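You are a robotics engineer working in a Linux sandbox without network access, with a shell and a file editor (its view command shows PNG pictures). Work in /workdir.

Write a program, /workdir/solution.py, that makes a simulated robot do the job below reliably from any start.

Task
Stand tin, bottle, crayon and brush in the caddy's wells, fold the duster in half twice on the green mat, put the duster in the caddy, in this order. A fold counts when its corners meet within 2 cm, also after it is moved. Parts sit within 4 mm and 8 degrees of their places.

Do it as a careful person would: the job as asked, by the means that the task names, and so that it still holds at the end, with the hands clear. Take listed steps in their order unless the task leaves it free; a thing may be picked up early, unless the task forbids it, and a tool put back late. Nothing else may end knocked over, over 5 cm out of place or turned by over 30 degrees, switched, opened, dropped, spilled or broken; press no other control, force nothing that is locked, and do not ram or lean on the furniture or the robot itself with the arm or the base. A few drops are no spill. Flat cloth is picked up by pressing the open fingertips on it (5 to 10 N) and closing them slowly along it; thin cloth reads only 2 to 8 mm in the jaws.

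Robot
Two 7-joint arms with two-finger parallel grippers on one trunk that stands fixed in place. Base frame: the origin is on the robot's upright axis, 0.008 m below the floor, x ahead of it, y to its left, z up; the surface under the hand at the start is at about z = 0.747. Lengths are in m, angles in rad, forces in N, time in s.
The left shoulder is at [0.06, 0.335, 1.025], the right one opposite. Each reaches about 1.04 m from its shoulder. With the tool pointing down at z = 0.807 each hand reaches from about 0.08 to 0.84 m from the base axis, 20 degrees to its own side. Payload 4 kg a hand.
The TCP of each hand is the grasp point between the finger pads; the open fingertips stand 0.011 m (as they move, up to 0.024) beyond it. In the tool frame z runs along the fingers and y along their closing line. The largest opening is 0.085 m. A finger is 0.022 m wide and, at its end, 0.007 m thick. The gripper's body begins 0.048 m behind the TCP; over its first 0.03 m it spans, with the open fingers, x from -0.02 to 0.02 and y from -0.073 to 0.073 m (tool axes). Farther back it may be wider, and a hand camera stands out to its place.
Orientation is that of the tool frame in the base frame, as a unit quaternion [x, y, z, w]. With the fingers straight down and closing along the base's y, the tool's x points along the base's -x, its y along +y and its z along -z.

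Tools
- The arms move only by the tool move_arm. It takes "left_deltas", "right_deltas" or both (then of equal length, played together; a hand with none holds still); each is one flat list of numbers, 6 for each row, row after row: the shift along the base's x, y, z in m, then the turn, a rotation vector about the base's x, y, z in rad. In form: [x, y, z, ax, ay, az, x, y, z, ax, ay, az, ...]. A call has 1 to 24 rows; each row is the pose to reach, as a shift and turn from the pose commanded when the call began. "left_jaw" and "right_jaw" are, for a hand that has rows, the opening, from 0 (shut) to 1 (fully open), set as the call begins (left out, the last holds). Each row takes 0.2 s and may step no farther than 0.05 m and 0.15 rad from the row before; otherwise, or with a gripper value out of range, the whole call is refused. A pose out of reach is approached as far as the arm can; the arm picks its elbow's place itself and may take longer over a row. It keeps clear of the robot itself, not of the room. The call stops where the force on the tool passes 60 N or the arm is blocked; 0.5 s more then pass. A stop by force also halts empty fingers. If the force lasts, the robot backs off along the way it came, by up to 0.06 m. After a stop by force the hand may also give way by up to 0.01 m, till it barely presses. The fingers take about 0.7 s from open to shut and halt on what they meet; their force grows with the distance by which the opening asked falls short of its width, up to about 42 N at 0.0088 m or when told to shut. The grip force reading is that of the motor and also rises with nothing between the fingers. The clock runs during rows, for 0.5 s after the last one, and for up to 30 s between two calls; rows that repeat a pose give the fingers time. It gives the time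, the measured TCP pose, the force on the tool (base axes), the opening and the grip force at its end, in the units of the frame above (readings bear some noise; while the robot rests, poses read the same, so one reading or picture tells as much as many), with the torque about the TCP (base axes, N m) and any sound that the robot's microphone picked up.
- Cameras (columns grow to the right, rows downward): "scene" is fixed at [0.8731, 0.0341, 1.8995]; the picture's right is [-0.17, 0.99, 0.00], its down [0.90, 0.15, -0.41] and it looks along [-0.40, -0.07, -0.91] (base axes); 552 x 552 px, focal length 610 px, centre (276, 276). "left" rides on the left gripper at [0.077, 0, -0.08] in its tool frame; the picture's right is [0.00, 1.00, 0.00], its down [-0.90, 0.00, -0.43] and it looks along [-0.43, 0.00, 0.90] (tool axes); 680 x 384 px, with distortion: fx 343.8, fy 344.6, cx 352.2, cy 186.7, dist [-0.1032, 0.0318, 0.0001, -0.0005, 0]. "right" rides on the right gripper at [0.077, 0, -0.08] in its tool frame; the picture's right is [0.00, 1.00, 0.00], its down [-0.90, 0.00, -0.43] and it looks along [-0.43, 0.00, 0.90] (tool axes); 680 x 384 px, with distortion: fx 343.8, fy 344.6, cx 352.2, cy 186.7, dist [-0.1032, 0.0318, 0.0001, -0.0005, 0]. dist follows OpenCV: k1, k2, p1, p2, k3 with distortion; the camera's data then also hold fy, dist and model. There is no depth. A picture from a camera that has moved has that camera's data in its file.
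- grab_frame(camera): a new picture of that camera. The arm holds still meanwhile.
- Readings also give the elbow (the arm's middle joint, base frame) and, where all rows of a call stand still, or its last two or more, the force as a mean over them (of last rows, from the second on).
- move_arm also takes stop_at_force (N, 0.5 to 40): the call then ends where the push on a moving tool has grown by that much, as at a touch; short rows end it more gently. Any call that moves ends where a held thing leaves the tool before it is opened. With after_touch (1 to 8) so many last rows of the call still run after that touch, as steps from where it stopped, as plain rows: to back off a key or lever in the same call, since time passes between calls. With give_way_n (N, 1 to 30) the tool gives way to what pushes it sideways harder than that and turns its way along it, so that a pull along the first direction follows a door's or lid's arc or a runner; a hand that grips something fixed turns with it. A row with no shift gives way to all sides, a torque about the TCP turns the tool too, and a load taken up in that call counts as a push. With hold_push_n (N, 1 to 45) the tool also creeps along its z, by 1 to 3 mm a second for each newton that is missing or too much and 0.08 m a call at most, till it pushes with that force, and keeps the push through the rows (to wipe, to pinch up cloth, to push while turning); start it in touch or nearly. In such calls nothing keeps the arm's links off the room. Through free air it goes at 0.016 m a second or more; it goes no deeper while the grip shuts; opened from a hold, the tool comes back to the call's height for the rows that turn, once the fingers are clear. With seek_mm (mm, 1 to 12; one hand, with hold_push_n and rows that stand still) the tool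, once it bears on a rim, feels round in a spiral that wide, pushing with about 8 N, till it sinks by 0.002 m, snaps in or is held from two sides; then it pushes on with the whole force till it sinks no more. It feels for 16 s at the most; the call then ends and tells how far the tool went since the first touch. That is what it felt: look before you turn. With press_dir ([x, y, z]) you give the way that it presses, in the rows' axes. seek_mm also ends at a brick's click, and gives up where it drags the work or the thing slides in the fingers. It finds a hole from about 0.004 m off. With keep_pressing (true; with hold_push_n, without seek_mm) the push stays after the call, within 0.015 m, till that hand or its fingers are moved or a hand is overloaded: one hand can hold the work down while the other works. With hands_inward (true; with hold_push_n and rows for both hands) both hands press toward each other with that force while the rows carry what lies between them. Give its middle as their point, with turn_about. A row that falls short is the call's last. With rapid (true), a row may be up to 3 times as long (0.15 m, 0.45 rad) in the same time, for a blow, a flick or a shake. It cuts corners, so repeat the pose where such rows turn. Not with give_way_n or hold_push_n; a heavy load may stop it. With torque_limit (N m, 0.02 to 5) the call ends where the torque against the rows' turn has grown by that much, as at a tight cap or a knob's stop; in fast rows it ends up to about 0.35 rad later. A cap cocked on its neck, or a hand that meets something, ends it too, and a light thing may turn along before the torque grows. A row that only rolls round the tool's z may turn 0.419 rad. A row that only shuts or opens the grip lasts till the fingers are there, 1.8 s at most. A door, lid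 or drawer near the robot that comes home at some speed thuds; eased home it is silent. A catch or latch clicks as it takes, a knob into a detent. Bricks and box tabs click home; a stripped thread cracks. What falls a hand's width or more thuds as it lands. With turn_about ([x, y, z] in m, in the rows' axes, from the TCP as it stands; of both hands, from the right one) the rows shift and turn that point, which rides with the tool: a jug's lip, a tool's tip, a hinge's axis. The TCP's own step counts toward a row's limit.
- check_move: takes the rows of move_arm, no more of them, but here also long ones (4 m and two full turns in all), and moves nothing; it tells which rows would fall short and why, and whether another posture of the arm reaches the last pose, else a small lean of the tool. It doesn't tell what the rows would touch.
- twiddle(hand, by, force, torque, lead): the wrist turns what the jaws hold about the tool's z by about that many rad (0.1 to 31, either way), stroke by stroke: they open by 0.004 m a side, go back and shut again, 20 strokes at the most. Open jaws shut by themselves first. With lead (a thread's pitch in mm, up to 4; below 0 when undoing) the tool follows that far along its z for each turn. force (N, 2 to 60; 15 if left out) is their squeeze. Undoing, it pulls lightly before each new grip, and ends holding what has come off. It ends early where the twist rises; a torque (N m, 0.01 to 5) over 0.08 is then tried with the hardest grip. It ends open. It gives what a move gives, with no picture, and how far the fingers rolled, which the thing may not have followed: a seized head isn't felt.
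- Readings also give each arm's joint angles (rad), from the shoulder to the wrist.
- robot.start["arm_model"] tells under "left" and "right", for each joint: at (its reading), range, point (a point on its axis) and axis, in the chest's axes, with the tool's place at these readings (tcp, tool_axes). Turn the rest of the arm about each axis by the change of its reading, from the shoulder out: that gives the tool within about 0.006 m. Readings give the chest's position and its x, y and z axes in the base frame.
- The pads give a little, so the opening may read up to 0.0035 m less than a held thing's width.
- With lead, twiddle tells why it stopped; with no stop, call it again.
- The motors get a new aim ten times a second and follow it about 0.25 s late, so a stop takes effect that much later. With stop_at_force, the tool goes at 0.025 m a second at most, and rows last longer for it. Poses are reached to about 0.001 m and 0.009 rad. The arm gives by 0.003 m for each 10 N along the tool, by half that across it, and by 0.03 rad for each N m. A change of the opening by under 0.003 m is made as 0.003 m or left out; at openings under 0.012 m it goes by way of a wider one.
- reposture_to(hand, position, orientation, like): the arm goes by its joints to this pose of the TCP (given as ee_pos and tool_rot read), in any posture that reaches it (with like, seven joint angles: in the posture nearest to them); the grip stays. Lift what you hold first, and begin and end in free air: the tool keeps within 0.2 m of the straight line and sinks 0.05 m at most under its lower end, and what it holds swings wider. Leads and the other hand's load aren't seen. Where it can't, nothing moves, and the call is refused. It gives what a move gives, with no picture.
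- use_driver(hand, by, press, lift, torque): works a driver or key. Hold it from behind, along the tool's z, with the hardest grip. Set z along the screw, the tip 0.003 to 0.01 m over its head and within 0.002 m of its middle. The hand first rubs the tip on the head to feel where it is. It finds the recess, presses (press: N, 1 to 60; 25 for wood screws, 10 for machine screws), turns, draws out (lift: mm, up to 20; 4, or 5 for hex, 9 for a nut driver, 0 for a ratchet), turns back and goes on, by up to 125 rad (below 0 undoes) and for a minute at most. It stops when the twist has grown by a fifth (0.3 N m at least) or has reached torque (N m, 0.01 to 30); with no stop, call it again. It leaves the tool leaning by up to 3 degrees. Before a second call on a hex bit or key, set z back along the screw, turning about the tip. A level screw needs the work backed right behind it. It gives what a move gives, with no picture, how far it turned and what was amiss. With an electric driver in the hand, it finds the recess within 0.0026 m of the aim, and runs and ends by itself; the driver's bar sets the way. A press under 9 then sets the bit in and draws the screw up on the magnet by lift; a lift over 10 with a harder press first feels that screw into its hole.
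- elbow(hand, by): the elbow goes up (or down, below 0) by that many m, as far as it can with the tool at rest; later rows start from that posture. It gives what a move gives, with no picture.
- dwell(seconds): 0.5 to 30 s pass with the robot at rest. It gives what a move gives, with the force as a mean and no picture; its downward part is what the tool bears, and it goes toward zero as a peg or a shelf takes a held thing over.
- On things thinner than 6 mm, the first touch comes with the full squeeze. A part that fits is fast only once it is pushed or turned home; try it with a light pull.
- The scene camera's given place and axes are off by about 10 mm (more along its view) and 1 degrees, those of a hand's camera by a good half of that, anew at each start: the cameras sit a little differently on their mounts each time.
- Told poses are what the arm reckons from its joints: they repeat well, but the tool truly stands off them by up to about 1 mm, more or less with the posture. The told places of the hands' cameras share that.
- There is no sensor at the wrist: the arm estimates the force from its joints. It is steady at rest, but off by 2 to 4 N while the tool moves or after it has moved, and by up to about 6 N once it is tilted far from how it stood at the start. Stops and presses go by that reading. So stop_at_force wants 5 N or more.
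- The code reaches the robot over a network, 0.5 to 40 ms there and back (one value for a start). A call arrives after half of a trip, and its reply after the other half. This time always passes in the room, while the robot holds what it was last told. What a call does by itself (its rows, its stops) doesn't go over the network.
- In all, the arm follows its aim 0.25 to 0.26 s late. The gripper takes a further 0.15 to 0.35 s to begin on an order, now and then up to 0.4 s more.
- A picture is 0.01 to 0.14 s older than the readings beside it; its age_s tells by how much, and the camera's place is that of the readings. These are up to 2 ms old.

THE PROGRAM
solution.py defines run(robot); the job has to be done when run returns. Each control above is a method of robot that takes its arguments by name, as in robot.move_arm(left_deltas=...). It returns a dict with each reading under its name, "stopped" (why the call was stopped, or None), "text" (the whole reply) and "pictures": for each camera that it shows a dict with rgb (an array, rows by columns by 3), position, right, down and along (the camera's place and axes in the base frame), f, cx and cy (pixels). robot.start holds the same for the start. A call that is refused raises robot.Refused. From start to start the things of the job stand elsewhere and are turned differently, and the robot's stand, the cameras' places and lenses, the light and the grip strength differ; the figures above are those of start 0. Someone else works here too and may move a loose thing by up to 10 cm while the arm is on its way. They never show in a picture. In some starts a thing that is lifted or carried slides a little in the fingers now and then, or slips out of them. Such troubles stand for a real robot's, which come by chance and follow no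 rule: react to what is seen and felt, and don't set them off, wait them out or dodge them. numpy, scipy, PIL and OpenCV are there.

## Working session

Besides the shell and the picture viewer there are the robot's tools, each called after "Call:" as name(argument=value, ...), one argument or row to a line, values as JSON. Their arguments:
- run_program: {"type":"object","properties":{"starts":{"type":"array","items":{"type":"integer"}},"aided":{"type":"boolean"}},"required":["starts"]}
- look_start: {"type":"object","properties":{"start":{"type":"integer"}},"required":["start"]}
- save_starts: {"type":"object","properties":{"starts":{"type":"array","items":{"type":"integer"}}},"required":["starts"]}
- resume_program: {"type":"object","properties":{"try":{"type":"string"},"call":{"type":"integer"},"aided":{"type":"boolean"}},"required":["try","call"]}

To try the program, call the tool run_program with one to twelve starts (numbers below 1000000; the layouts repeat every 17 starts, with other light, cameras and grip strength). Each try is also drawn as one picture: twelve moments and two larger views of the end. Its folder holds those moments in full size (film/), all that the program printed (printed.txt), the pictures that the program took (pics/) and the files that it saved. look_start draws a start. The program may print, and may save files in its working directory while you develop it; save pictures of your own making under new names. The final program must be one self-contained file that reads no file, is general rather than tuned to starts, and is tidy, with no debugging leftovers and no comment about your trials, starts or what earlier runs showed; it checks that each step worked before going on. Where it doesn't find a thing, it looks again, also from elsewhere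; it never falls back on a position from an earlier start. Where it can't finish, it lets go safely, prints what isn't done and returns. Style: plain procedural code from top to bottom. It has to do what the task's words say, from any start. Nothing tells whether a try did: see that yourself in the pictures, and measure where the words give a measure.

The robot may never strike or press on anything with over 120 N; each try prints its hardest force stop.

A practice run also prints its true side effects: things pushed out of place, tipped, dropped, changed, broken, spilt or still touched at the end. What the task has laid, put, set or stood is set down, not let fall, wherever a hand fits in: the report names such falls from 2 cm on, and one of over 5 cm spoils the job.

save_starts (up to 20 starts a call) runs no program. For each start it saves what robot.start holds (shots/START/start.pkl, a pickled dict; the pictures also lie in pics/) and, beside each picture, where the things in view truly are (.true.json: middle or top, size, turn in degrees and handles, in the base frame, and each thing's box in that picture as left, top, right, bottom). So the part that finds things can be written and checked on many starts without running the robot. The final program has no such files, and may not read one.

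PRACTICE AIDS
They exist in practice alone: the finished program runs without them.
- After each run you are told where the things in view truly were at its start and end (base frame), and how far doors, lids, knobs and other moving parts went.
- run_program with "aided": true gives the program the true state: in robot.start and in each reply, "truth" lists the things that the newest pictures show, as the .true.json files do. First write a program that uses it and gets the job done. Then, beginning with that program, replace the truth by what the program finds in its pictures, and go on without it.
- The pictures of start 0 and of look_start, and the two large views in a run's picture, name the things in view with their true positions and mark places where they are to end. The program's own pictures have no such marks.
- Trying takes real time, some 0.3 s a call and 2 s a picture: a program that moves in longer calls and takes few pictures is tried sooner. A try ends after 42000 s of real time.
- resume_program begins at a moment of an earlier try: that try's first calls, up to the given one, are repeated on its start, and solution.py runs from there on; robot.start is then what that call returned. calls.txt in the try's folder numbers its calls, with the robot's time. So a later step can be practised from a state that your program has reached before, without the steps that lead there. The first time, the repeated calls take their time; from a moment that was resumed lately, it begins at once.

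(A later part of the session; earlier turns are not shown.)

Call:
run_program(
  starts=[201,203,205,207,208,209,211,214,216,217,212,210],
  aided=true,
)

```text
start 201: the program ran to its end; ended at 762 s after 441 calls; force stops 0; side effects: none; picture: runs/130_start201/film.png
truly, at the start (base frame, m): caddy middle [0.692, -0.29, 0.76], turned -11.0 degrees; wax tin middle [0.488, -0.149, 0.761], turned -149.0 degrees; oil bottle middle [0.649, -0.07, 0.786], turned -156.0 degrees; filler crayon middle [0.474, 0.109, 0.78], turned 91.0 degrees; buffing brush middle [0.451, 0.057, 0.763], turned -105.0 degrees; duster middle [0.573, 0.192, 0.766], its own corners [[0.699, 0.209, 0.748], [0.6, 0.187, 0.747], [0.451, 0.108, 0.747], [0.581, 0.237, 0.785]], 19% lying open; green mat top [0.655, 0.007, 0.747], turned 87.0 degrees; caddy top [0.686, -0.323, 0.752], turned 169.0 degrees
truly, at the end (base frame, m): caddy middle [0.692, -0.29, 0.76], turned -11.0 degrees; wax tin middle [0.636, -0.162, 0.773], turned -162.0 degrees; oil bottle middle [0.697, -0.175, 0.798], turned -167.0 degrees; filler crayon middle [0.748, -0.184, 0.792], turned 139.0 degrees; buffing brush middle [0.802, -0.196, 0.775], turned -101.0 degrees; duster middle [0.675, -0.313, 0.754], its own corners [[0.619, -0.227, 0.755], [0.62, -0.225, 0.755], [0.617, -0.23, 0.756], [0.617, -0.231, 0.755]], 26% lying open; green mat top [0.655, 0.007, 0.747], turned 87.0 degrees; caddy top [0.686, -0.323, 0.752], turned 169.0 degrees; drawer pull middle [0.356, -0.582, 0.767], turned -93.0 degrees; drawer pull middle [0.359, -0.522, 0.767], turned -93.0 degrees; cherry insert middle [0.403, 0.656, 0.784], turned -93.0 degrees; long divider middle [0.433, -0.551, 0.762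], turned -93.0 degrees; scrap tray middle [0.468, 0.509, 0.758], turned -93.0 degrees; drawer end middle [0.323, -0.79, 0.775], turned -93.0 degrees; drawer face middle [0.387, -0.794, 0.772], turned -93.0 degrees; drawer side middle [0.556, -0.588, 0.775], turned -93.0 degrees

start 203: the program ran to its end; ended at 517 s after 264 calls; force stops 0; side effects: none; picture: runs/130_start203/film.png
truly, at the start (base frame, m): caddy middle [0.448, -0.195, 0.758], turned -89.0 degrees; wax tin middle [0.307, -0.003, 0.76], turned 177.0 degrees; oil bottle middle [0.591, 0.029, 0.785], turned -64.0 degrees; filler crayon middle [0.288, 0.205, 0.778], turned -57.0 degrees; buffing brush middle [0.352, 0.071, 0.762], turned 112.0 degrees; duster middle [0.457, 0.343, 0.766], its own corners [[0.583, 0.358, 0.749], [0.483, 0.352, 0.746], [0.397, 0.232, 0.746], [0.466, 0.397, 0.773]], 24% lying open; green mat top [0.581, 0.129, 0.745], turned 94.0 degrees; caddy top [0.415, -0.196, 0.75], turned 91.0 degrees; short divider middle [0.549, -0.389, 0.761], turned -86.0 degrees; drawer pull middle [0.351, -0.432, 0.766], turned -86.0 degrees; short divider middle [0.551, -0.431, 0.761], turned -86.0 degrees; long divider middle [0.428, -0.452, 0.761], turned -86.0 degrees
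truly, at the end (base frame, m): caddy middle [0.454, -0.21, 0.758], turned -90.0 degrees; wax tin middle [0.568, -0.13, 0.772], turned 145.0 degrees; oil bottle middle [0.569, -0.192, 0.797], turned -35.0 degrees; filler crayon middle [0.568, -0.244, 0.79], turned -62.0 degrees; buffing brush middle [0.491, -0.28, 0.762], turned 95.0 degrees; duster middle [0.457, 0.343, 0.766], its own corners [[0.583, 0.358, 0.749], [0.483, 0.352, 0.746], [0.397, 0.232, 0.746], [0.466, 0.397, 0.773]], 24% lying open; green mat top [0.581, 0.129, 0.745], turned 94.0 degrees; caddy top [0.421, -0.21, 0.75], turned 90.0 degrees; drawer pull middle [0.355, -0.492, 0.766], turned -86.0 degrees; drawer end middle [0.347, -0.702, 0.773], turned -86.0 degrees; drawer pull middle [0.351, -0.432, 0.766], turned -86.0 degrees; drawer face middle [0.411, -0.698, 0.77], turned -86.0 degrees; long divider middle [0.428, -0.452, 0.761], turned -86.0 degrees; drawer side middle [0.557, -0.519, 0.773], turned -86.0 degrees; drawer side middle [0.554, -0.474, 0.773], turned -86.0 degrees; short divider middle [0.551, -0.431, 0.761], turned -86.0 degrees

start 205: the program ran to its end; ended at 715 s after 415 calls; force stops 0; side effects: none; picture: runs/130_start205/film.png
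truly, at the start (base frame, m): caddy middle [0.531, -0.255, 0.756], turned -82.0 degrees; wax tin middle [0.651, -0.068, 0.757], turned 115.0 degrees; oil bottle middle [0.569, -0.01, 0.782], turned -135.0 degrees; filler crayon middle [0.477, 0.09, 0.776], turned -122.0 degrees; buffing brush middle [0.391, -0.058, 0.759], turned 42.0 degrees; duster middle [0.501, 0.246, 0.762], its own corners [[0.6, 0.312, 0.745], [0.522, 0.251, 0.743], [0.428, 0.105, 0.743], [0.507, 0.301, 0.745]], 25% lying open; green mat top [0.618, 0.039, 0.743], turned 96.0 degrees; caddy top [0.499, -0.259, 0.748], turned 98.0 degrees; short divider middle [0.608, -0.48, 0.758], turned -84.0 degrees; drawer pull middle [0.412, -0.531, 0.763], turned -84.0 degrees; short divider middle [0.612, -0.522, 0.758], turned -84.0 degrees; long divider middle [0.49, -0.548, 0.758], turned -84.0 degrees; drawer side middle [0.617, -0.565, 0.771], turned -84.0 degrees
truly, at the end (base frame, m): caddy middle [0.531, -0.255, 0.756], turned -82.0 degrees; wax tin middle [0.633, -0.161, 0.769], turned 81.0 degrees; oil bottle middle [0.643, -0.221, 0.794], turned -144.0 degrees; filler crayon middle [0.649, -0.274, 0.788], turned 141.0 degrees; buffing brush middle [0.656, -0.329, 0.771], turned 8.0 degrees; duster middle [0.505, -0.246, 0.75], its own corners [[0.574, -0.172, 0.75], [0.575, -0.17, 0.749], [0.572, -0.171, 0.748], [0.571, -0.171, 0.755]], 26% lying open; green mat top [0.618, 0.039, 0.743], turned 96.0 degrees; caddy top [0.499, -0.259, 0.748], turned 98.0 degrees; cherry insert middle [0.414, 0.654, 0.78], turned -84.0 degrees; drawer pull middle [0.412, -0.531, 0.763], turned -84.0 degrees; drawer pull middle [0.419, -0.591, 0.763], turned -84.0 degrees; scrap tray middle [0.352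, 0.503, 0.754], turned -84.0 degrees; long divider middle [0.49, -0.548, 0.758], turned -84.0 degrees; drawer end middle [0.42, -0.802, 0.771], turned -84.0 degrees; drawer face middle [0.484, -0.795, 0.768], turned -84.0 degrees; drawer side middle [0.617, -0.565, 0.771], turned -84.0 degrees

start 207: the program ran to its end; ended at 655 s after 363 calls; force stops 0; side effects: none; picture: runs/130_start207/film.png
truly, at the start (base frame, m): caddy middle [0.572, -0.255, 0.756], turned -89.0 degrees; wax tin middle [0.335, -0.208, 0.758], turned 110.0 degrees; oil bottle middle [0.563, -0.01, 0.783], turned 88.0 degrees; filler crayon middle [0.345, -0.102, 0.776], turned 124.0 degrees; buffing brush middle [0.424, 0.009, 0.76], turned 34.0 degrees; duster middle [0.537, 0.18, 0.763], its own corners [[0.644, 0.217, 0.744], [0.554, 0.187, 0.744], [0.489, 0.108, 0.748], [0.551, 0.218, 0.754]], 20% lying open; green mat top [0.622, -0.061, 0.743], turned 88.0 degrees; caddy top [0.539, -0.256, 0.748], turned 91.0 degrees; short divider middle [0.543, -0.573, 0.759], turned -92.0 degrees; scrap tray middle [0.422, 0.435, 0.754], turned -92.0 degrees; short divider middle [0.542, -0.615, 0.759], turned -92.0 degrees
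truly, at the end (base frame, m): caddy middle [0.572, -0.255, 0.756], turned -89.0 degrees; wax tin middle [0.684, -0.174, 0.77], turned -10.0 degrees; oil bottle middle [0.686, -0.234, 0.795], turned 117.0 degrees; filler crayon middle [0.687, -0.286, 0.788], turned 138.0 degrees; buffing brush middle [0.688, -0.342, 0.772], turned -179.0 degrees; duster middle [0.55, -0.246, 0.751], its own corners [[0.627, -0.174, 0.75], [0.616, -0.17, 0.751], [0.617, -0.167, 0.753], [0.624, -0.175, 0.749]], 26% lying open; green mat top [0.622, -0.061, 0.743], turned 88.0 degrees; caddy top [0.539, -0.256, 0.748], turned 91.0 degrees; drawer pull middle [0.342, -0.598, 0.764], turned -92.0 degrees; drawer pull middle [0.34, -0.658, 0.764], turned -92.0 degrees; long divider middle [0.416, -0.625, 0.759], turned -92.0 degrees; cherry insert middle [0.503, 0.576, 0.781], turned -92.0 degrees; scrap tray middle [0.422, 0.435, 0.754], turned -92.0 degrees; short divider middle [0.543, -0.573, 0.759], turned -92.0 degrees; drawer side middle [0.54, -0.658, 0.772], turned -92.0 degrees; short divider middle [0.542, -0.615, 0.759], turned -92.0 degrees

start 208: the program ran to its end; ended at 576 s after 328 calls; force stops 0; side effects: none; picture: runs/130_start208/film.png
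truly, at the start (base frame, m): caddy middle [0.743, -0.21, 0.756], turned 94.0 degrees; wax tin middle [0.628, -0.019, 0.758], turned -160.0 degrees; oil bottle middle [0.593, 0.092, 0.783], turned 9.0 degrees; filler crayon middle [0.527, -0.165, 0.776], turned 31.0 degrees; buffing brush middle [0.426, 0.028, 0.76], turned 114.0 degrees; duster middle [0.47, 0.297, 0.762], its own corners [[0.595, 0.311, 0.747], [0.495, 0.295, 0.744], [0.363, 0.205, 0.744], [0.486, 0.342, 0.744]], 25% lying open; green mat top [0.686, 0.054, 0.743], turned 102.0 degrees; caddy top [0.776, -0.208, 0.748], turned -86.0 degrees; drawer pull middle [0.538, -0.534, 0.764], turned -78.0 degrees; long divider middle [0.617, -0.543, 0.759], turned -78.0 degrees
truly, at the end (base frame, m): caddy middle [0.743, -0.21, 0.756], turned 94.0 degrees; wax tin middle [0.635, -0.297, 0.77], turned 177.0 degrees; oil bottle middle [0.631, -0.235, 0.795], turned 27.0 degrees; filler crayon middle [0.628, -0.183, 0.788], turned 75.0 degrees; buffing brush middle [0.623, -0.127, 0.772], turned -176.0 degrees; duster middle [0.77, -0.218, 0.751], its own corners [[0.698, -0.294, 0.754], [0.7, -0.293, 0.752], [0.703, -0.294, 0.761], [0.705, -0.298, 0.753]], 26% lying open; green mat top [0.686, 0.054, 0.743], turned 102.0 degrees; caddy top [0.776, -0.208, 0.748], turned -86.0 degrees; cherry insert middle [0.42, 0.645, 0.781], turned -78.0 degrees; scrap tray middle [0.374, 0.489, 0.754], turned -78.0 degrees; drawer pull middle [0.538, -0.534, 0.764], turned -78.0 degrees; drawer pull middle [0.551, -0.593, 0.764], turned -78.0 degrees; long divider middle [0.617, -0.543, 0.759], turned -78.0 degrees

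start 209: the program ran to its end; ended at 307 s after 194 calls; force stops 0; side effects: none; picture: runs/130_start209/film.png
truly, at the start (base frame, m): caddy middle [0.691, -0.337, 0.756], turned -108.0 degrees; wax tin middle [0.711, -0.089, 0.757], turned 138.0 degrees; oil bottle middle [0.523, -0.134, 0.782], turned 33.0 degrees; filler crayon middle [0.466, -0.216, 0.776], turned 11.0 degrees; buffing brush middle [0.465, -0.054, 0.759], turned -159.0 degrees; duster middle [0.574, 0.148, 0.761], its own corners [[0.695, 0.167, 0.746], [0.602, 0.155, 0.743], [0.468, 0.046, 0.743], [0.599, 0.199, 0.743]], 25% lying open; green mat top [0.73, -0.123, 0.743], turned 88.0 degrees; caddy top [0.659, -0.327, 0.748], turned 72.0 degrees; short divider middle [0.645, -0.635, 0.758], turned -92.0 degrees; long divider middle [0.518, -0.685, 0.758], turned -92.0 degrees; short divider middle [0.643, -0.677, 0.758], turned -92.0 degrees
truly, at the end (base frame, m): caddy middle [0.691, -0.337, 0.756], turned -108.0 degrees; wax tin middle [0.824, -0.298, 0.769], turned 121.0 degrees; oil bottle middle [0.677, -0.418, 0.764], turned 46.0 degrees; filler crayon middle [0.466, -0.216, 0.776], turned 11.0 degrees; buffing brush middle [0.465, -0.054, 0.759], turned -159.0 degrees; duster middle [0.574, 0.148, 0.761], its own corners [[0.695, 0.167, 0.746], [0.602, 0.155, 0.743], [0.468, 0.046, 0.743], [0.599, 0.199, 0.743]], 25% lying open; green mat top [0.73, -0.123, 0.743], turned 88.0 degrees; caddy top [0.659, -0.327, 0.748], turned 72.0 degrees; cherry insert middle [0.468, 0.521, 0.78], turned -92.0 degrees; drawer pull middle [0.444, -0.657, 0.763], turned -92.0 degrees; cherry insert middle [0.518, 0.519, 0.78], turned -92.0 degrees; drawer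 pull middle [0.442, -0.717, 0.763], turned -92.0 degrees; cherry insert middle [0.568, 0.517, 0.78], turned -92.0 degrees; long divider middle [0.518, -0.685, 0.758], turned -92.0 degrees; cherry insert middle [0.618, 0.515, 0.78], turned -92.0 degrees; scrap tray middle [0.535, 0.375, 0.754], turned -92.0 degrees

start 211: the program ran to its end; ended at 1343 s after 728 calls; force stops 0; side effects: none; picture: runs/130_start211/film.png
truly, at the start (base frame, m): caddy middle [0.574, -0.454, 0.749], turned -110.0 degrees; wax tin middle [0.596, -0.234, 0.751], turned -120.0 degrees; oil bottle middle [0.516, -0.048, 0.776], turned 117.0 degrees; filler crayon middle [0.448, -0.14, 0.769], turned -85.0 degrees; buffing brush middle [0.693, -0.225, 0.753], turned -62.0 degrees; duster middle [0.603, 0.074, 0.755], its own corners [[0.723, 0.096, 0.737], [0.628, 0.071, 0.737], [0.505, -0.026, 0.737], [0.583, 0.154, 0.737]], 25% lying open; green mat top [0.654, -0.172, 0.736], turned 77.0 degrees; caddy top [0.543, -0.442, 0.741], turned 70.0 degrees; short divider middle [0.478, -0.66, 0.752], turned -103.0 degrees; short divider middle [0.469, -0.701, 0.752], turned -103.0 degrees; long divider middle [0.344, -0.687, 0.752], turned -103.0 degrees; scrap tray middle [0.551, 0.353, 0.747], turned -103.0 degrees; drawer side middle [0.459, -0.743, 0.764], turned -103.0 degrees; drawer side middle [0.449, -0.787, 0.764], turned -103.0 degrees
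truly, at the end (base frame, m): caddy middle [0.574, -0.454, 0.749], turned -110.0 degrees; wax tin middle [0.709, -0.418, 0.763], turned -136.0 degrees; oil bottle middle [0.688, -0.476, 0.788], turned 116.0 degrees; filler crayon middle [0.669, -0.526, 0.781], turned 169.0 degrees; buffing brush middle [0.65, -0.577, 0.765], turned 160.0 degrees; duster middle [0.578, 0.021, 0.738], its own corners [[0.717, -0.145, 0.737], [0.737, 0.16, 0.755], [0.428, 0.187, 0.737], [0.424, -0.128, 0.738]], 96% lying open; green mat top [0.654, -0.172, 0.736], turned 77.0 degrees; caddy top [0.543, -0.443, 0.741], turned 70.0 degrees; drawer pull middle [0.276, -0.646, 0.757], turned -103.0 degrees; drawer pull middle [0.263, -0.705, 0.757], turned -103.0 degrees; long divider middle [0.344, -0.687, 0.752], turned -103.0 degrees; short divider middle [0.478, -0.66, 0.752], turned -103.0 degrees; short divider middle [0.469, -0.701, 0.752], turned -103.0 degrees; drawer side middle [0.459, -0.743, 0.764], turned -103.0 degrees; cherry insert middle [0.56, 0.498, 0.774], turned -103.0 degrees; drawer side middle [0.449, -0.787, 0.764], turned -103.0 degrees

start 214: the program ran to its end; ended at 1366 s after 736 calls; force stops 0; side effects: none; picture: runs/130_start214/film.png
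truly, at the start (base frame, m): caddy middle [0.585, -0.165, 0.75], turned -83.0 degrees; wax tin middle [0.332, 0.008, 0.751], turned -15.0 degrees; oil bottle middle [0.459, 0.056, 0.776], turned -118.0 degrees; filler crayon middle [0.383, -0.185, 0.77], turned -121.0 degrees; buffing brush middle [0.551, 0.037, 0.753], turned -135.0 degrees; duster middle [0.505, 0.291, 0.755], its own corners [[0.625, 0.296, 0.739], [0.527, 0.296, 0.737], [0.404, 0.207, 0.737], [0.499, 0.366, 0.737]], 24% lying open; green mat top [0.661, 0.054, 0.737], turned 92.0 degrees; caddy top [0.552, -0.169, 0.742], turned 97.0 degrees; drawer pull middle [0.419, -0.501, 0.758], turned -88.0 degrees
truly, at the end (base frame, m): caddy middle [0.583, -0.244, 0.75], turned -86.0 degrees; wax tin middle [0.693, -0.157, 0.763], turned -41.0 degrees; oil bottle middle [0.696, -0.219, 0.788], turned -112.0 degrees; filler crayon middle [0.7, -0.27, 0.782], turned -85.0 degrees; buffing brush middle [0.703, -0.327, 0.765], turned -177.0 degrees; duster middle [0.469, 0.033, 0.752], its own corners [[0.42, 0.015, 0.737], [0.476, 0.027, 0.737], [0.677, 0.02, 0.74], [0.428, 0.023, 0.741]], 32% lying open; green mat top [0.661, 0.054, 0.737], turned 92.0 degrees; caddy top [0.551, -0.246, 0.742], turned 94.0 degrees; cherry insert middle [0.348, 0.675, 0.774], turned -88.0 degrees; cherry insert middle [0.398, 0.677, 0.774], turned -88.0 degrees; drawer pull middle [0.421, -0.561, 0.758], turned -88.0 degrees; drawer pull middle [0.419, -0.501, 0.758], turned -88.0 degrees; scrap tray middle [0.427, 0.535, 0.748], turned -88.0 degrees; cherry insert middle [0.448, 0.679, 0.774], turned -88.0 degrees; cherry insert middle [0.498, 0.681, 0.774], turned -88.0 degrees; long divider middle [0.495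, -0.523, 0.752], turned -88.0 degrees

start 216: the program ran to its end; ended at 1269 s after 699 calls; force stops 0; side effects: none; picture: runs/130_start216/film.png
truly, at the start (base frame, m): caddy middle [0.495, -0.105, 0.755], turned -176.0 degrees; wax tin middle [0.352, 0.119, 0.756], turned 85.0 degrees; oil bottle middle [0.624, 0.196, 0.781], turned 50.0 degrees; filler crayon middle [0.407, 0.155, 0.775], turned 40.0 degrees; buffing brush middle [0.576, 0.114, 0.758], turned -164.0 degrees; duster middle [0.473, 0.398, 0.763], its own corners [[0.573, 0.458, 0.742], [0.492, 0.406, 0.742], [0.38, 0.27, 0.742], [0.473, 0.454, 0.742]], 27% lying open; green mat top [0.607, 0.163, 0.742], turned 98.0 degrees; caddy top [0.493, -0.072, 0.747], turned 4.0 degrees; scrap tray middle [0.323, 0.616, 0.753], turned -82.0 degrees
truly, at the end (base frame, m): caddy middle [0.495, -0.105, 0.755], turned -176.0 degrees; wax tin middle [0.584, -0.212, 0.768], turned 31.0 degrees; oil bottle middle [0.522, -0.216, 0.793], turned 41.0 degrees; filler crayon middle [0.47, -0.222, 0.787], turned 1.0 degrees; buffing brush middle [0.414, -0.226, 0.77], turned 94.0 degrees; duster middle [0.395, 0.182, 0.744], its own corners [[0.292, 0.168, 0.743], [0.291, 0.167, 0.742], [0.292, 0.169, 0.747], [0.292, 0.174, 0.746]], 26% lying open; green mat top [0.607, 0.163, 0.742], turned 98.0 degrees; caddy top [0.493, -0.072, 0.747], turned 4.0 degrees; scrap tray middle [0.323, 0.616, 0.753], turned -82.0 degrees; drawer pull middle [0.434, -0.475, 0.763], turned -82.0 degrees; drawer pull middle [0.425, -0.415, 0.763], turned -82.0 degrees; long divider middle [0.503, -0.429, 0.757], turned -82.0 degrees

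start 217: the program ran to its end; ended at 574 s after 332 calls; force stops 0; side effects: none; picture: runs/130_start217/film.png
truly, at the start (base frame, m): caddy middle [0.512, -0.404, 0.762], turned 75.0 degrees; wax tin middle [0.469, -0.027, 0.763], turned 107.0 degrees; oil bottle middle [0.656, -0.132, 0.788], turned 0.0 degrees; filler crayon middle [0.644, -0.203, 0.782], turned -68.0 degrees; buffing brush middle [0.393, -0.205, 0.765], turned 74.0 degrees; duster middle [0.546, 0.145, 0.77], its own corners [[0.671, 0.151, 0.752], [0.571, 0.143, 0.749], [0.419, 0.109, 0.749], [0.585, 0.189, 0.755]], 24% lying open; green mat top [0.669, -0.101, 0.749], turned 90.0 degrees; caddy top [0.544, -0.413, 0.754], turned -105.0 degrees; drawer pull middle [0.399, -0.644, 0.77], turned -90.0 degrees; short divider middle [0.6, -0.615, 0.764], turned -90.0 degrees; long divider middle [0.474, -0.669, 0.764], turned -90.0 degrees; short divider middle [0.599, -0.657, 0.764], turned -90.0 degrees; drawer pull middle [0.399, -0.704, 0.77], turned -90.0 degrees; drawer side middle [0.599, -0.7, 0.777], turned -90.0 degrees; scrap tray middle [0.458, 0.391, 0.76], turned -90.0 degrees; drawer side middle [0.599, -0.745, 0.777], turned -90.0 degrees
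truly, at the end (base frame, m): caddy middle [0.512, -0.404, 0.762], turned 75.0 degrees; wax tin middle [0.381, -0.451, 0.775], turned 63.0 degrees; oil bottle middle [0.398, -0.391, 0.8], turned 4.0 degrees; filler crayon middle [0.412, -0.34, 0.794], turned -34.0 degrees; buffing brush middle [0.426, -0.288, 0.777], turned 164.0 degrees; duster middle [0.531, -0.419, 0.757], its own corners [[0.444, -0.468, 0.769], [0.453, -0.463, 0.754], [0.447, -0.475, 0.77], [0.445, -0.472, 0.77]], 27% lying open; green mat top [0.669, -0.101, 0.749], turned 90.0 degrees; caddy top [0.544, -0.413, 0.754], turned -105.0 degrees; drawer pull middle [0.399, -0.644, 0.77], turned -90.0 degrees; drawer pull middle [0.399, -0.704, 0.77], turned -90.0 degrees; long divider middle [0.474, -0.669, 0.764], turned -90.0 degrees; scrap tray middle [0.458, 0.391, 0.76], turned -90.0 degrees; short divider middle [0.6, -0.615, 0.764], turned -90.0 degrees; short divider middle [0.599, -0.657, 0.764], turned -90.0 degrees; drawer side middle [0.599, -0.7, 0.777], turned -90.0 degrees

start 212: the program ran to its end; ended at 1218 s after 681 calls; force stops 0; side effects: none; picture: runs/130_start212/film.png
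truly, at the start (base frame, m): caddy middle [0.536, -0.235, 0.761], turned -89.0 degrees; wax tin middle [0.401, -0.064, 0.763], turned -117.0 degrees; oil bottle middle [0.626, -0.057, 0.788], turned -116.0 degrees; filler crayon middle [0.646, 0.094, 0.781], turned -62.0 degrees; buffing brush middle [0.727, -0.075, 0.765], turned 85.0 degrees; duster middle [0.57, 0.241, 0.767], its own corners [[0.655, 0.319, 0.749], [0.579, 0.268, 0.749], [0.515, 0.105, 0.749], [0.53, 0.306, 0.749]], 26% lying open; green mat top [0.682, 0.086, 0.748], turned 93.0 degrees; caddy top [0.503, -0.235, 0.753], turned 91.0 degrees; short divider middle [0.641, -0.432, 0.764], turned -87.0 degrees; drawer pull middle [0.442, -0.471, 0.769], turned -87.0 degrees; long divider middle [0.518, -0.492, 0.764], turned -87.0 degrees; short divider middle [0.643, -0.474, 0.764], turned -87.0 degrees; drawer pull middle [0.445, -0.531, 0.769], turned -87.0 degrees; drawer side middle [0.645, -0.516, 0.776], turned -87.0 degrees
truly, at the end (base frame, m): caddy middle [0.536, -0.235, 0.761], turned -89.0 degrees; wax tin middle [0.649, -0.152, 0.775], turned -144.0 degrees; oil bottle middle [0.65, -0.215, 0.8], turned -98.0 degrees; filler crayon middle [0.651, -0.267, 0.793], turned -29.0 degrees; buffing brush middle [0.653, -0.324, 0.777], turned -179.0 degrees; duster middle [0.486, 0.133, 0.754], its own corners [[0.38, 0.144, 0.751], [0.377, 0.122, 0.749], [0.376, 0.125, 0.749], [0.483, 0.07, 0.779]], 26% lying open; green mat top [0.682, 0.086, 0.748], turned 93.0 degrees; caddy top [0.503, -0.235, 0.753], turned 91.0 degrees; drawer pull middle [0.445, -0.531, 0.769], turned -87.0 degrees; drawer pull middle [0.442, -0.471, 0.769], turned -87.0 degrees; scrap tray middle [0.445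, 0.566, 0.759], turned -87.0 degrees; drawer end middle [0.434, -0.741, 0.776], turned -87.0 degrees; long divider middle [0.518, -0.492, 0.764], turned -87.0 degrees; drawer face middle [0.497, -0.738, 0.773], turned -87.0 degrees

start 210: the program ran to its end; ended at 715 s after 411 calls; force stops 0; side effects: none; picture: runs/130_start210/film.png
truly, at the start (base frame, m): caddy middle [0.56, -0.394, 0.761], turned -94.0 degrees; wax tin middle [0.687, -0.182, 0.763], turned 175.0 degrees; oil bottle middle [0.567, -0.223, 0.788], turned -139.0 degrees; filler crayon middle [0.671, -0.087, 0.781], turned -92.0 degrees; buffing brush middle [0.472, -0.118, 0.765], turned -67.0 degrees; duster middle [0.602, 0.101, 0.769], its own corners [[0.708, 0.139, 0.751], [0.63, 0.099, 0.749], [0.484, 0.029, 0.749], [0.631, 0.167, 0.749]], 24% lying open; green mat top [0.725, -0.088, 0.748], turned 87.0 degrees; caddy top [0.527, -0.392, 0.753], turned 86.0 degrees; drawer pull middle [0.436, -0.62, 0.769], turned -93.0 degrees
truly, at the end (base frame, m): caddy middle [0.56, -0.394, 0.761], turned -94.0 degrees; wax tin middle [0.679, -0.322, 0.775], turned 160.0 degrees; oil bottle middle [0.675, -0.383, 0.8], turned -110.0 degrees; filler crayon middle [0.671, -0.437, 0.793], turned -173.0 degrees; buffing brush middle [0.668, -0.492, 0.777], turned 175.0 degrees; duster middle [0.551, -0.418, 0.757], its own corners [[0.603, -0.504, 0.768], [0.601, -0.505, 0.768], [0.599, -0.505, 0.764], [0.61, -0.5, 0.764]], 26% lying open; green mat top [0.725, -0.088, 0.748], turned 87.0 degrees; caddy top [0.527, -0.392, 0.753], turned 86.0 degrees; drawer pull middle [0.436, -0.62, 0.769], turned -93.0 degrees; drawer pull middle [0.433, -0.68, 0.769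], turned -93.0 degrees; long divider middle [0.51, -0.649, 0.764], turned -93.0 degrees; scrap tray middle [0.532, 0.412, 0.759], turned -93.0 degrees
```

```bash
cd /workdir; python3 dev/s.py 130 | cut -c1-200
```

```text
130_start201   16ch 84 77ch 89 99
       86:FOLD1 [0.162 0.328]['gaps [4, 9, 314, 310, 314, 310]']
       99:FOLD2 [0.16  0.159]['gaps [3, 2, 4, 2, 1, 5]']
       101:FOLD2 [0.16 0.16]['gaps [3, 2, 4, 3, 1, 5]']
       109:STOWED [0.161 0.154]['gaps [2, 1, 5, 4, 3, 6]']
130_start203  !~ 64 Stopped: the brush would not go into its well
130_start205   23c 26c!h 94 98
       80:FOLD1 [0.163 0.325]['gaps [311, 314, 1, 6, 312, 313]']
       93:FOLD2 [0.163 0.153]['gaps [3, 9, 1, 4, 4, 7]']
       95:FOLD2 [0.161 0.154]['gaps [5, 8, 2, 3, 5, 7]']
       103:STOWED [0.155 0.159]['gaps [2, 7, 3, 5, 2, 7]']
130_start207   17ch 98 100
       72:FOLD1 [0.163 0.328]['gaps [308, 315, 11, 3, 318, 305]']
       85:FOLD2 [0.164 0.161]['gaps [8, 8, 4, 3, 7, 6]']
       87:FOLD2 [0.163 0.163]['gaps [8, 8, 3, 3, 8, 7]']
       95:STOWED [0.163 0.157]['gaps [11, 11, 3, 3, 12, 9]']
130_start208   22ch 88 100
       58:FOLD1 [0.164 0.324]['gaps [6, 9, 313, 308, 314, 308]']
       71:FOLD2 [0.163 0.159]['gaps [3, 8, 10, 5, 8, 7]']
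       73:FOLD2 [0.162 0.16 ]['gaps [3, 8, 10, 7, 8, 9]']
       81:STOWED [0.155 0.16 ]['gaps [3, 9, 9, 8, 8, 7]']
130_start209  !!! 58 Stopped: the bottle would not go into its well
130_start210   23c 22c!h 96 100
       79:FOLD1 [0.163 0.323]['gaps [311, 313, 3, 5, 314, 310]']~
       92:FOLD2 [0.163 0.16 ]['gaps [2, 6, 3, 5, 2, 6]']!
       94:FOLD2 [0.162 0.159]['gaps [3, 6, 3, 4, 3, 5]']
       102:STOWED [0.162 0.152]['gaps [2, 12, 4, 9, 5, 11]']
130_start211   23xxch 51c 35ch~ 47ch~ 98c!h 98 100
       122:FOLD1 [0.162 0.34 ]['gaps [30, 20, 314, 314, 331, 296]']
       135:FOLD2 [0.198 0.136]['gaps [45, 66, 166, 114, 155, 141]'] REDO
     ~ 19ch 87ch 76ch~ 184 Stopped: the duster would not lie flat~
130_start212   24x~c!h 57ch 60ch 97 100
       90:FOLD1 [0.164 0.33 ]['gaps [316, 308, 3, 6, 314, 310]']
       103:FOLD2 [0.164 0.16 ]['gaps [13, 3, 2, 10, 11, 4]'] REDO
      25ch 97 100!! REDO
      30ch 94 99
       148:FOLD1 [0.162 0.322]['gaps [312, 306, 4, 13, 313, 305]']
       161:FOLD2 [0.158 0.16 ]['gaps [18, 123, 3, 125, 15, 120]']!
       163:FOLD2 [0.156 0.169]['gaps [22, 123, 3, 129, 19, 121]'] REDO
      164 Stopped: the duster would not stay folded
130_start214   21c 29ch 70ch 69c 42ch 92 98
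       131:FOLD1 [0.159 0.328]['gaps [3, 6, 315, 312, 318, 309]'] REDO
      35ch 43c 28x~c 187 Stopped: the duster would not lie flat
130_start216   24c 31xc 30!xch 93 98
       90:FOLD1 [0.161 0.324]['gaps [314, 312, 3, 7, 314, 312]'] REDO
      42c!h 98 101 101
       116:FOLD1 [0.161 0.328]['gaps [1, 11, 315, 308, 315, 309]']~
       129:FOLD2 [0.162 0.16 ]['gaps [1, 5, 8, 6, 7, 7]']
       131:FOLD2 [0.16  0.162]['gaps [2, 4, 5, 5, 4, 8]']~
       134:FOLD2 [0.161 0.162]['gaps [1, 5, 5, 6, 4, 8]']~
       137:FOLD2 [0.161 0.16 ]['gaps [1, 5, 5, 6, 4, 8]']~
       140:FOLD2 [0.161 0.161]['gaps [1, 4, 5, 5, 4, 7]']~
       143:FOLD2 [0.161 0.161]['gaps [1, 4, 5, 5, 4, 7]']~ REDO
      145 Stopped: the duster would not stay folded
130_start217   21ch 96 101
       58:FOLD1 [0.164 0.327]['gaps [7, 4, 312, 312, 314, 311]']
       71:FOLD2 [0.163 0.16 ]['gaps [3, 4, 7, 2, 5, 5]']!
       73:FOLD2 [0.162 0.16 ]['gaps [3, 4, 7, 3, 6, 5]']!
       81:STOWED [0.155 0.158]['gaps [18, 3, 20, 4, 7, 20]']
```

```bash
cd /workdir && cut -c1-230 runs/130_start209/log.txt | tail -40; echo; cut -c1-230 runs/130_start203/log.txt | sed -n '/brush/,$p' | head -90
```

```text
 32 bottle 162.6 right True merit 7.65 lean 0.3 yaws 0.79 0.64
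 33    take 0.72 [-0.2 -0.4  0. ] [-0.7 -0.5 -0.6]
 34    take 0.63 [-0.1  0.2  0. ] [-0.8 -0.3 -0.6]
 35    in hand 0.88 8 [-0.2  0.1  0.2] [-0.1  0.  -0. ]
 35   !stop 179.0 right [0.7627, -0.3476, 0.8392] F [0.3, -0.4, 1.5] w 0.0277 gf 0.2 q [-0.4, 1.1, -0.9, 1.0, 0.7, 1.1, 0.4] ['stopped in row 23 (right hand): the held thing left the tool; the commanded pose is now the measured on
 36    seated? bottle 0.44 0.01 0.0 [ 0.3 -1.5  0. ] [0.677, -0.418, 0.764] 46.0 90
 37    seated? bottle 0.45 0.01 0.0 [0.2 1.8 0. ] [0.677, -0.418, 0.764] 46.0 90
 38    spot [0.01 0.   0.   0.   0.   0.   0.   0.   0.   0.   0.   0.   0.   0.   0.   0.   0.  ] [0.]
 41    spot [0.01 0.58 0.58 0.02 0.02] [ 0.649 -0.39   0.765]
 41 bottle 201.9 right False merit 4.84 lean 0.0 yaws -0.8 2.64
 42    take 0.25 [ 0.5 -0.6  0. ] [-0.8 -0.7  0.6]
 43    spot [0.   0.51 0.5  0.03 0.07] [ 0.649 -0.391  0.765]
 43 bottle 212.5 right False merit 4.84 lean 0.0 yaws -0.8 2.64
 44    take 0.29 [ 0.4 -0.2  0. ] [-0.3 -0.6  0.6]
 45    spot [0.   0.56 0.02 0.05 0.07] [ 0.649 -0.391  0.765]
 45 bottle 223.5 right False merit 4.84 lean 0.0 yaws -0.8 2.64
 46    take 0.26 [-0.  -0.2 -0.6] [-0.7 -0.9  0.6]
 47    spot [0.01 0.56 0.56 0.03 0.07] [ 0.649 -0.391  0.765]
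 47 bottle 234.4 right False merit 4.84 lean 0.0 yaws -0.8 2.64
 48    take 0.28 [-0.1  0.   0. ] [-0.5 -0.8  0.6]
 49    spot [0.01 0.47 0.46 0.04 0.06] [ 0.649 -0.39   0.765]
 49 bottle 245.2 right False merit 4.84 lean 0.0 yaws -0.8 2.64
 50    take 0.27 [ 0.5 -0.3  0. ] [-0.5 -0.7  0.6]
 51    spot [0.   0.5  0.03 0.03 0.06] [ 0.649 -0.391  0.765]
 51 bottle 256.1 right False merit 4.84 lean 0.0 yaws -0.8 2.64
 52    take 0.26 [ 0.3  0.1 -0.7] [-0.4 -0.8  0.6]
 53    spot [0.02 0.57 0.56 0.04 0.05] [ 0.649 -0.391  0.765]
 53 bottle 266.8 right False merit 4.84 lean 0.0 yaws -0.8 2.64
 54    take 0.28 [0.2 0.  0. ] [-0.5 -0.6  0.6]
 55    spot [0.   0.6  0.6  0.06 0.08] [ 0.649 -0.391  0.765]
 55 bottle 277.6 right False merit 4.84 lean 0.0 yaws -0.8 2.64
 56    take 0.26 [ 0.1 -0.2  0. ] [-0.6 -0.8  0.6]
 57    spot [0.   0.54 0.54 0.03 0.06] [ 0.649 -0.391  0.765]
 57 bottle 288.3 right False merit 4.84 lean 0.0 yaws -0.8 2.64
 58    take 0.3 [-0.2  0.1  0. ] [-0.8 -0.7  0.6]
 58 Stopped: the bottle would not go into its well
 58 Not done: stand the bottle in its well
 58 Not done: stand the crayon in its well
 58 Not done: stand the brush in its well
 58 Not done: fold the duster twice and put it in the caddy

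 32 brush 174.2 right True merit 7.92 lean 0.0 yaws 0.36 1.6
 33    take 0.59 [ 2.8  0.5 -0. ] [ 1.4  0.4 -0.1]
 34    take 0.63 [-0.5 -0.1  0. ] [ 1.   0.3 -0.1]
 35    in hand 0.92 1 [ 0.1 -0.  -0.5] [-0.  -0.6  0.3]
 36    caddy 0.78 [-0.6  0.2  1.6]
 36    in hand 0.95 1 [ 1.7 -0.1  0.1] [ 0.1  0.2 -0.4]
 36    held err [0.1 2.6 1.9] tilt 2.5 1
 36    lowered 0.0295
 37    caddy 0.45 [ 0.  -0.1  2. ]
 37    in hand 0.81 59 [-22.4  -0.1 -13.6] [  0.1 -39.6   0.1]
 37    held err [  0.5 -16.6  20.8] tilt 39.4 37
 37    lowered 0.0298
 38    caddy 0.49 [ 0.4 -1.7 -6.7]
 38    in hand 0.64 72 [ 8.1 -0.  11.1] [-0.3 11.9  0.3]
 38    held err [0.2 6.2 4.1] tilt 8.9 38
 38    lowered 0.0289
 39    caddy 0.6 [ 0.2  0.2 -2.6]
 39    in hand 0.86 3 [ 4.   0.  -9.9] [-0.  -7.4  0. ]
 39    held err [-0.2  8.2 11.3] tilt 7.7 44
 39    lowered 0.0206
 39    seek 0.0175 230.9 right [0.5675, -0.2987, 0.7994] F [-0.2, 3.7, 5.4] w 0.05 gf 22.8 q [-0.8, 1.3, -1.2, 1.5, 0.7, 1.0, 1.2] ['the right tool went since the first touch: [0.0024, -0.0032, -0.0029]']
 39   !stop 234.1 right [0.5313, -0.2341, 0.8855] F [-1.4, 0.3, 0.7] w 0.0429 gf 0.1 q [-0.7, 1.0, -1.2, 1.7, 0.6, 1.0, 0.8] ['stopped in row 9 (right hand): the held thing left the tool; the commanded pose is now the measured one
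 42    seated? brush 0.72 0.11 0.0 [-0.7  0.6  0.3] [0.491, -0.28, 0.762] 95.0 87
 43    seated? brush 0.4 0.09 0.0 [ 1.  -1.9  0. ] [0.491, -0.28, 0.762] 95.0 87
 44    spot [0. 0. 0. 0. 0. 0. 0. 0. 0. 0. 0. 0. 0. 0. 0. 0. 0. 0. 0. 0.] [0.]
 47    spot [0.06 0.05 0.01 0.   0.36 0.1  0.01 0.01] [ 0.507 -0.278  0.763]
 47 brush 274.0 left False merit 4.35 lean 0.4 yaws -3.05 -1.83
 48    take 0.55 [-0.3 -1.4  0. ] [-0.1 -1.1  0.9]
 49    spot [0.04 0.02 0.02 0.01 0.27 0.05 0.01 0.01] [ 0.507 -0.278  0.762]
 49 brush 302.4 left False merit 4.35 lean 0.4 yaws -3.04 -1.85
 50    take 0.46 [ 0.  -1.2  0.9] [ 0.2 -0.6  0.9]
 51    spot [0.04 0.05 0.01 0.   0.26 0.06 0.01 0.01] [ 0.507 -0.278  0.762]
 51 brush 330.3 left False merit 4.35 lean 0.4 yaws -3.04 -1.85
 52    take 0.39 [ 0.5 -1.1  0.9] [ 0.7 -0.7  0.9]
 53    spot [0.04 0.03 0.02 0.   0.22 0.05 0.   0.  ] [ 0.507 -0.278  0.762]
 53 brush 357.6 left False merit 4.35 lean 0.4 yaws -3.04 -1.82
 54    take 0.42 [ 0.3 -1.5  0.9] [ 0.6 -0.9  0.9]
 55    spot [0.04 0.01 0.02 0.01 0.26 0.03 0.   0.01] [ 0.507 -0.278  0.762]
 55 brush 384.4 left False merit 4.35 lean 0.4 yaws -3.04 -1.84
 56    take 0.43 [-0.6 -1.   0.9] [-0.3 -0.7  0.9]
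 57    spot [0.02 0.01 0.04 0.   0.26 0.06 0.01 0.01] [ 0.507 -0.278  0.762]
 57 brush 411.3 left False merit 4.35 lean 0.4 yaws -3.04 -1.84
 58    take 0.47 [ 0.6 -1.8  0.9] [ 0.8 -1.4  0.9]
 59    spot [0.02 0.03 0.03 0.01 0.27 0.07 0.02 0.01] [ 0.507 -0.278  0.762]
 59 brush 438.1 left False merit 4.35 lean 0.4 yaws -3.04 -1.84
 60    take 0.43 [-0.1 -0.8  0.9] [ 0.2 -0.5  0.9]
 61    spot [0.06 0.02 0.01 0.   0.26 0.06 0.01 0.01] [ 0.507 -0.278  0.762]
 61 brush 465.0 left False merit 4.35 lean 0.4 yaws -3.05 -1.85
 62    take 0.35 [-1.2 -1.8  1. ] [-0.7 -0.6  0.9]
 62   !short [ 0.479 -0.282  0.779] 478.8 left [0.4779, -0.2873, 0.7879] F [-5.3, -1.6, 11.2] w 0.0729 gf 4.0 q [0.9, 1.3, -0.6, 0.7, 1.1, 1.3, 1.6] 
 62   !short [ 0.457 -0.288  0.849] 481.5 left [0.4582, -0.2828, 0.8407] F [-0.6, -0.5, 0.5] w 0.0699 gf 0.0 q [1.0, 1.2, -0.6, 0.7, 1.0, 1.3, 1.6] 
 63    spot [0.02 0.01 0.01 0.01 0.29 0.07 0.01 0.01] [ 0.507 -0.278  0.763]
 63 brush 492.1 left False merit 4.35 lean 0.4 yaws -3.05 -1.83
 64    take 0.46 [-2.4 -1.3  0. ] [-2.2 -0.5  0.9]
 64 Stopped: the brush would not go into its well
 64 Not done: stand the brush in its well
 64 Not done: fold the duster twice and put it in the caddy
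```

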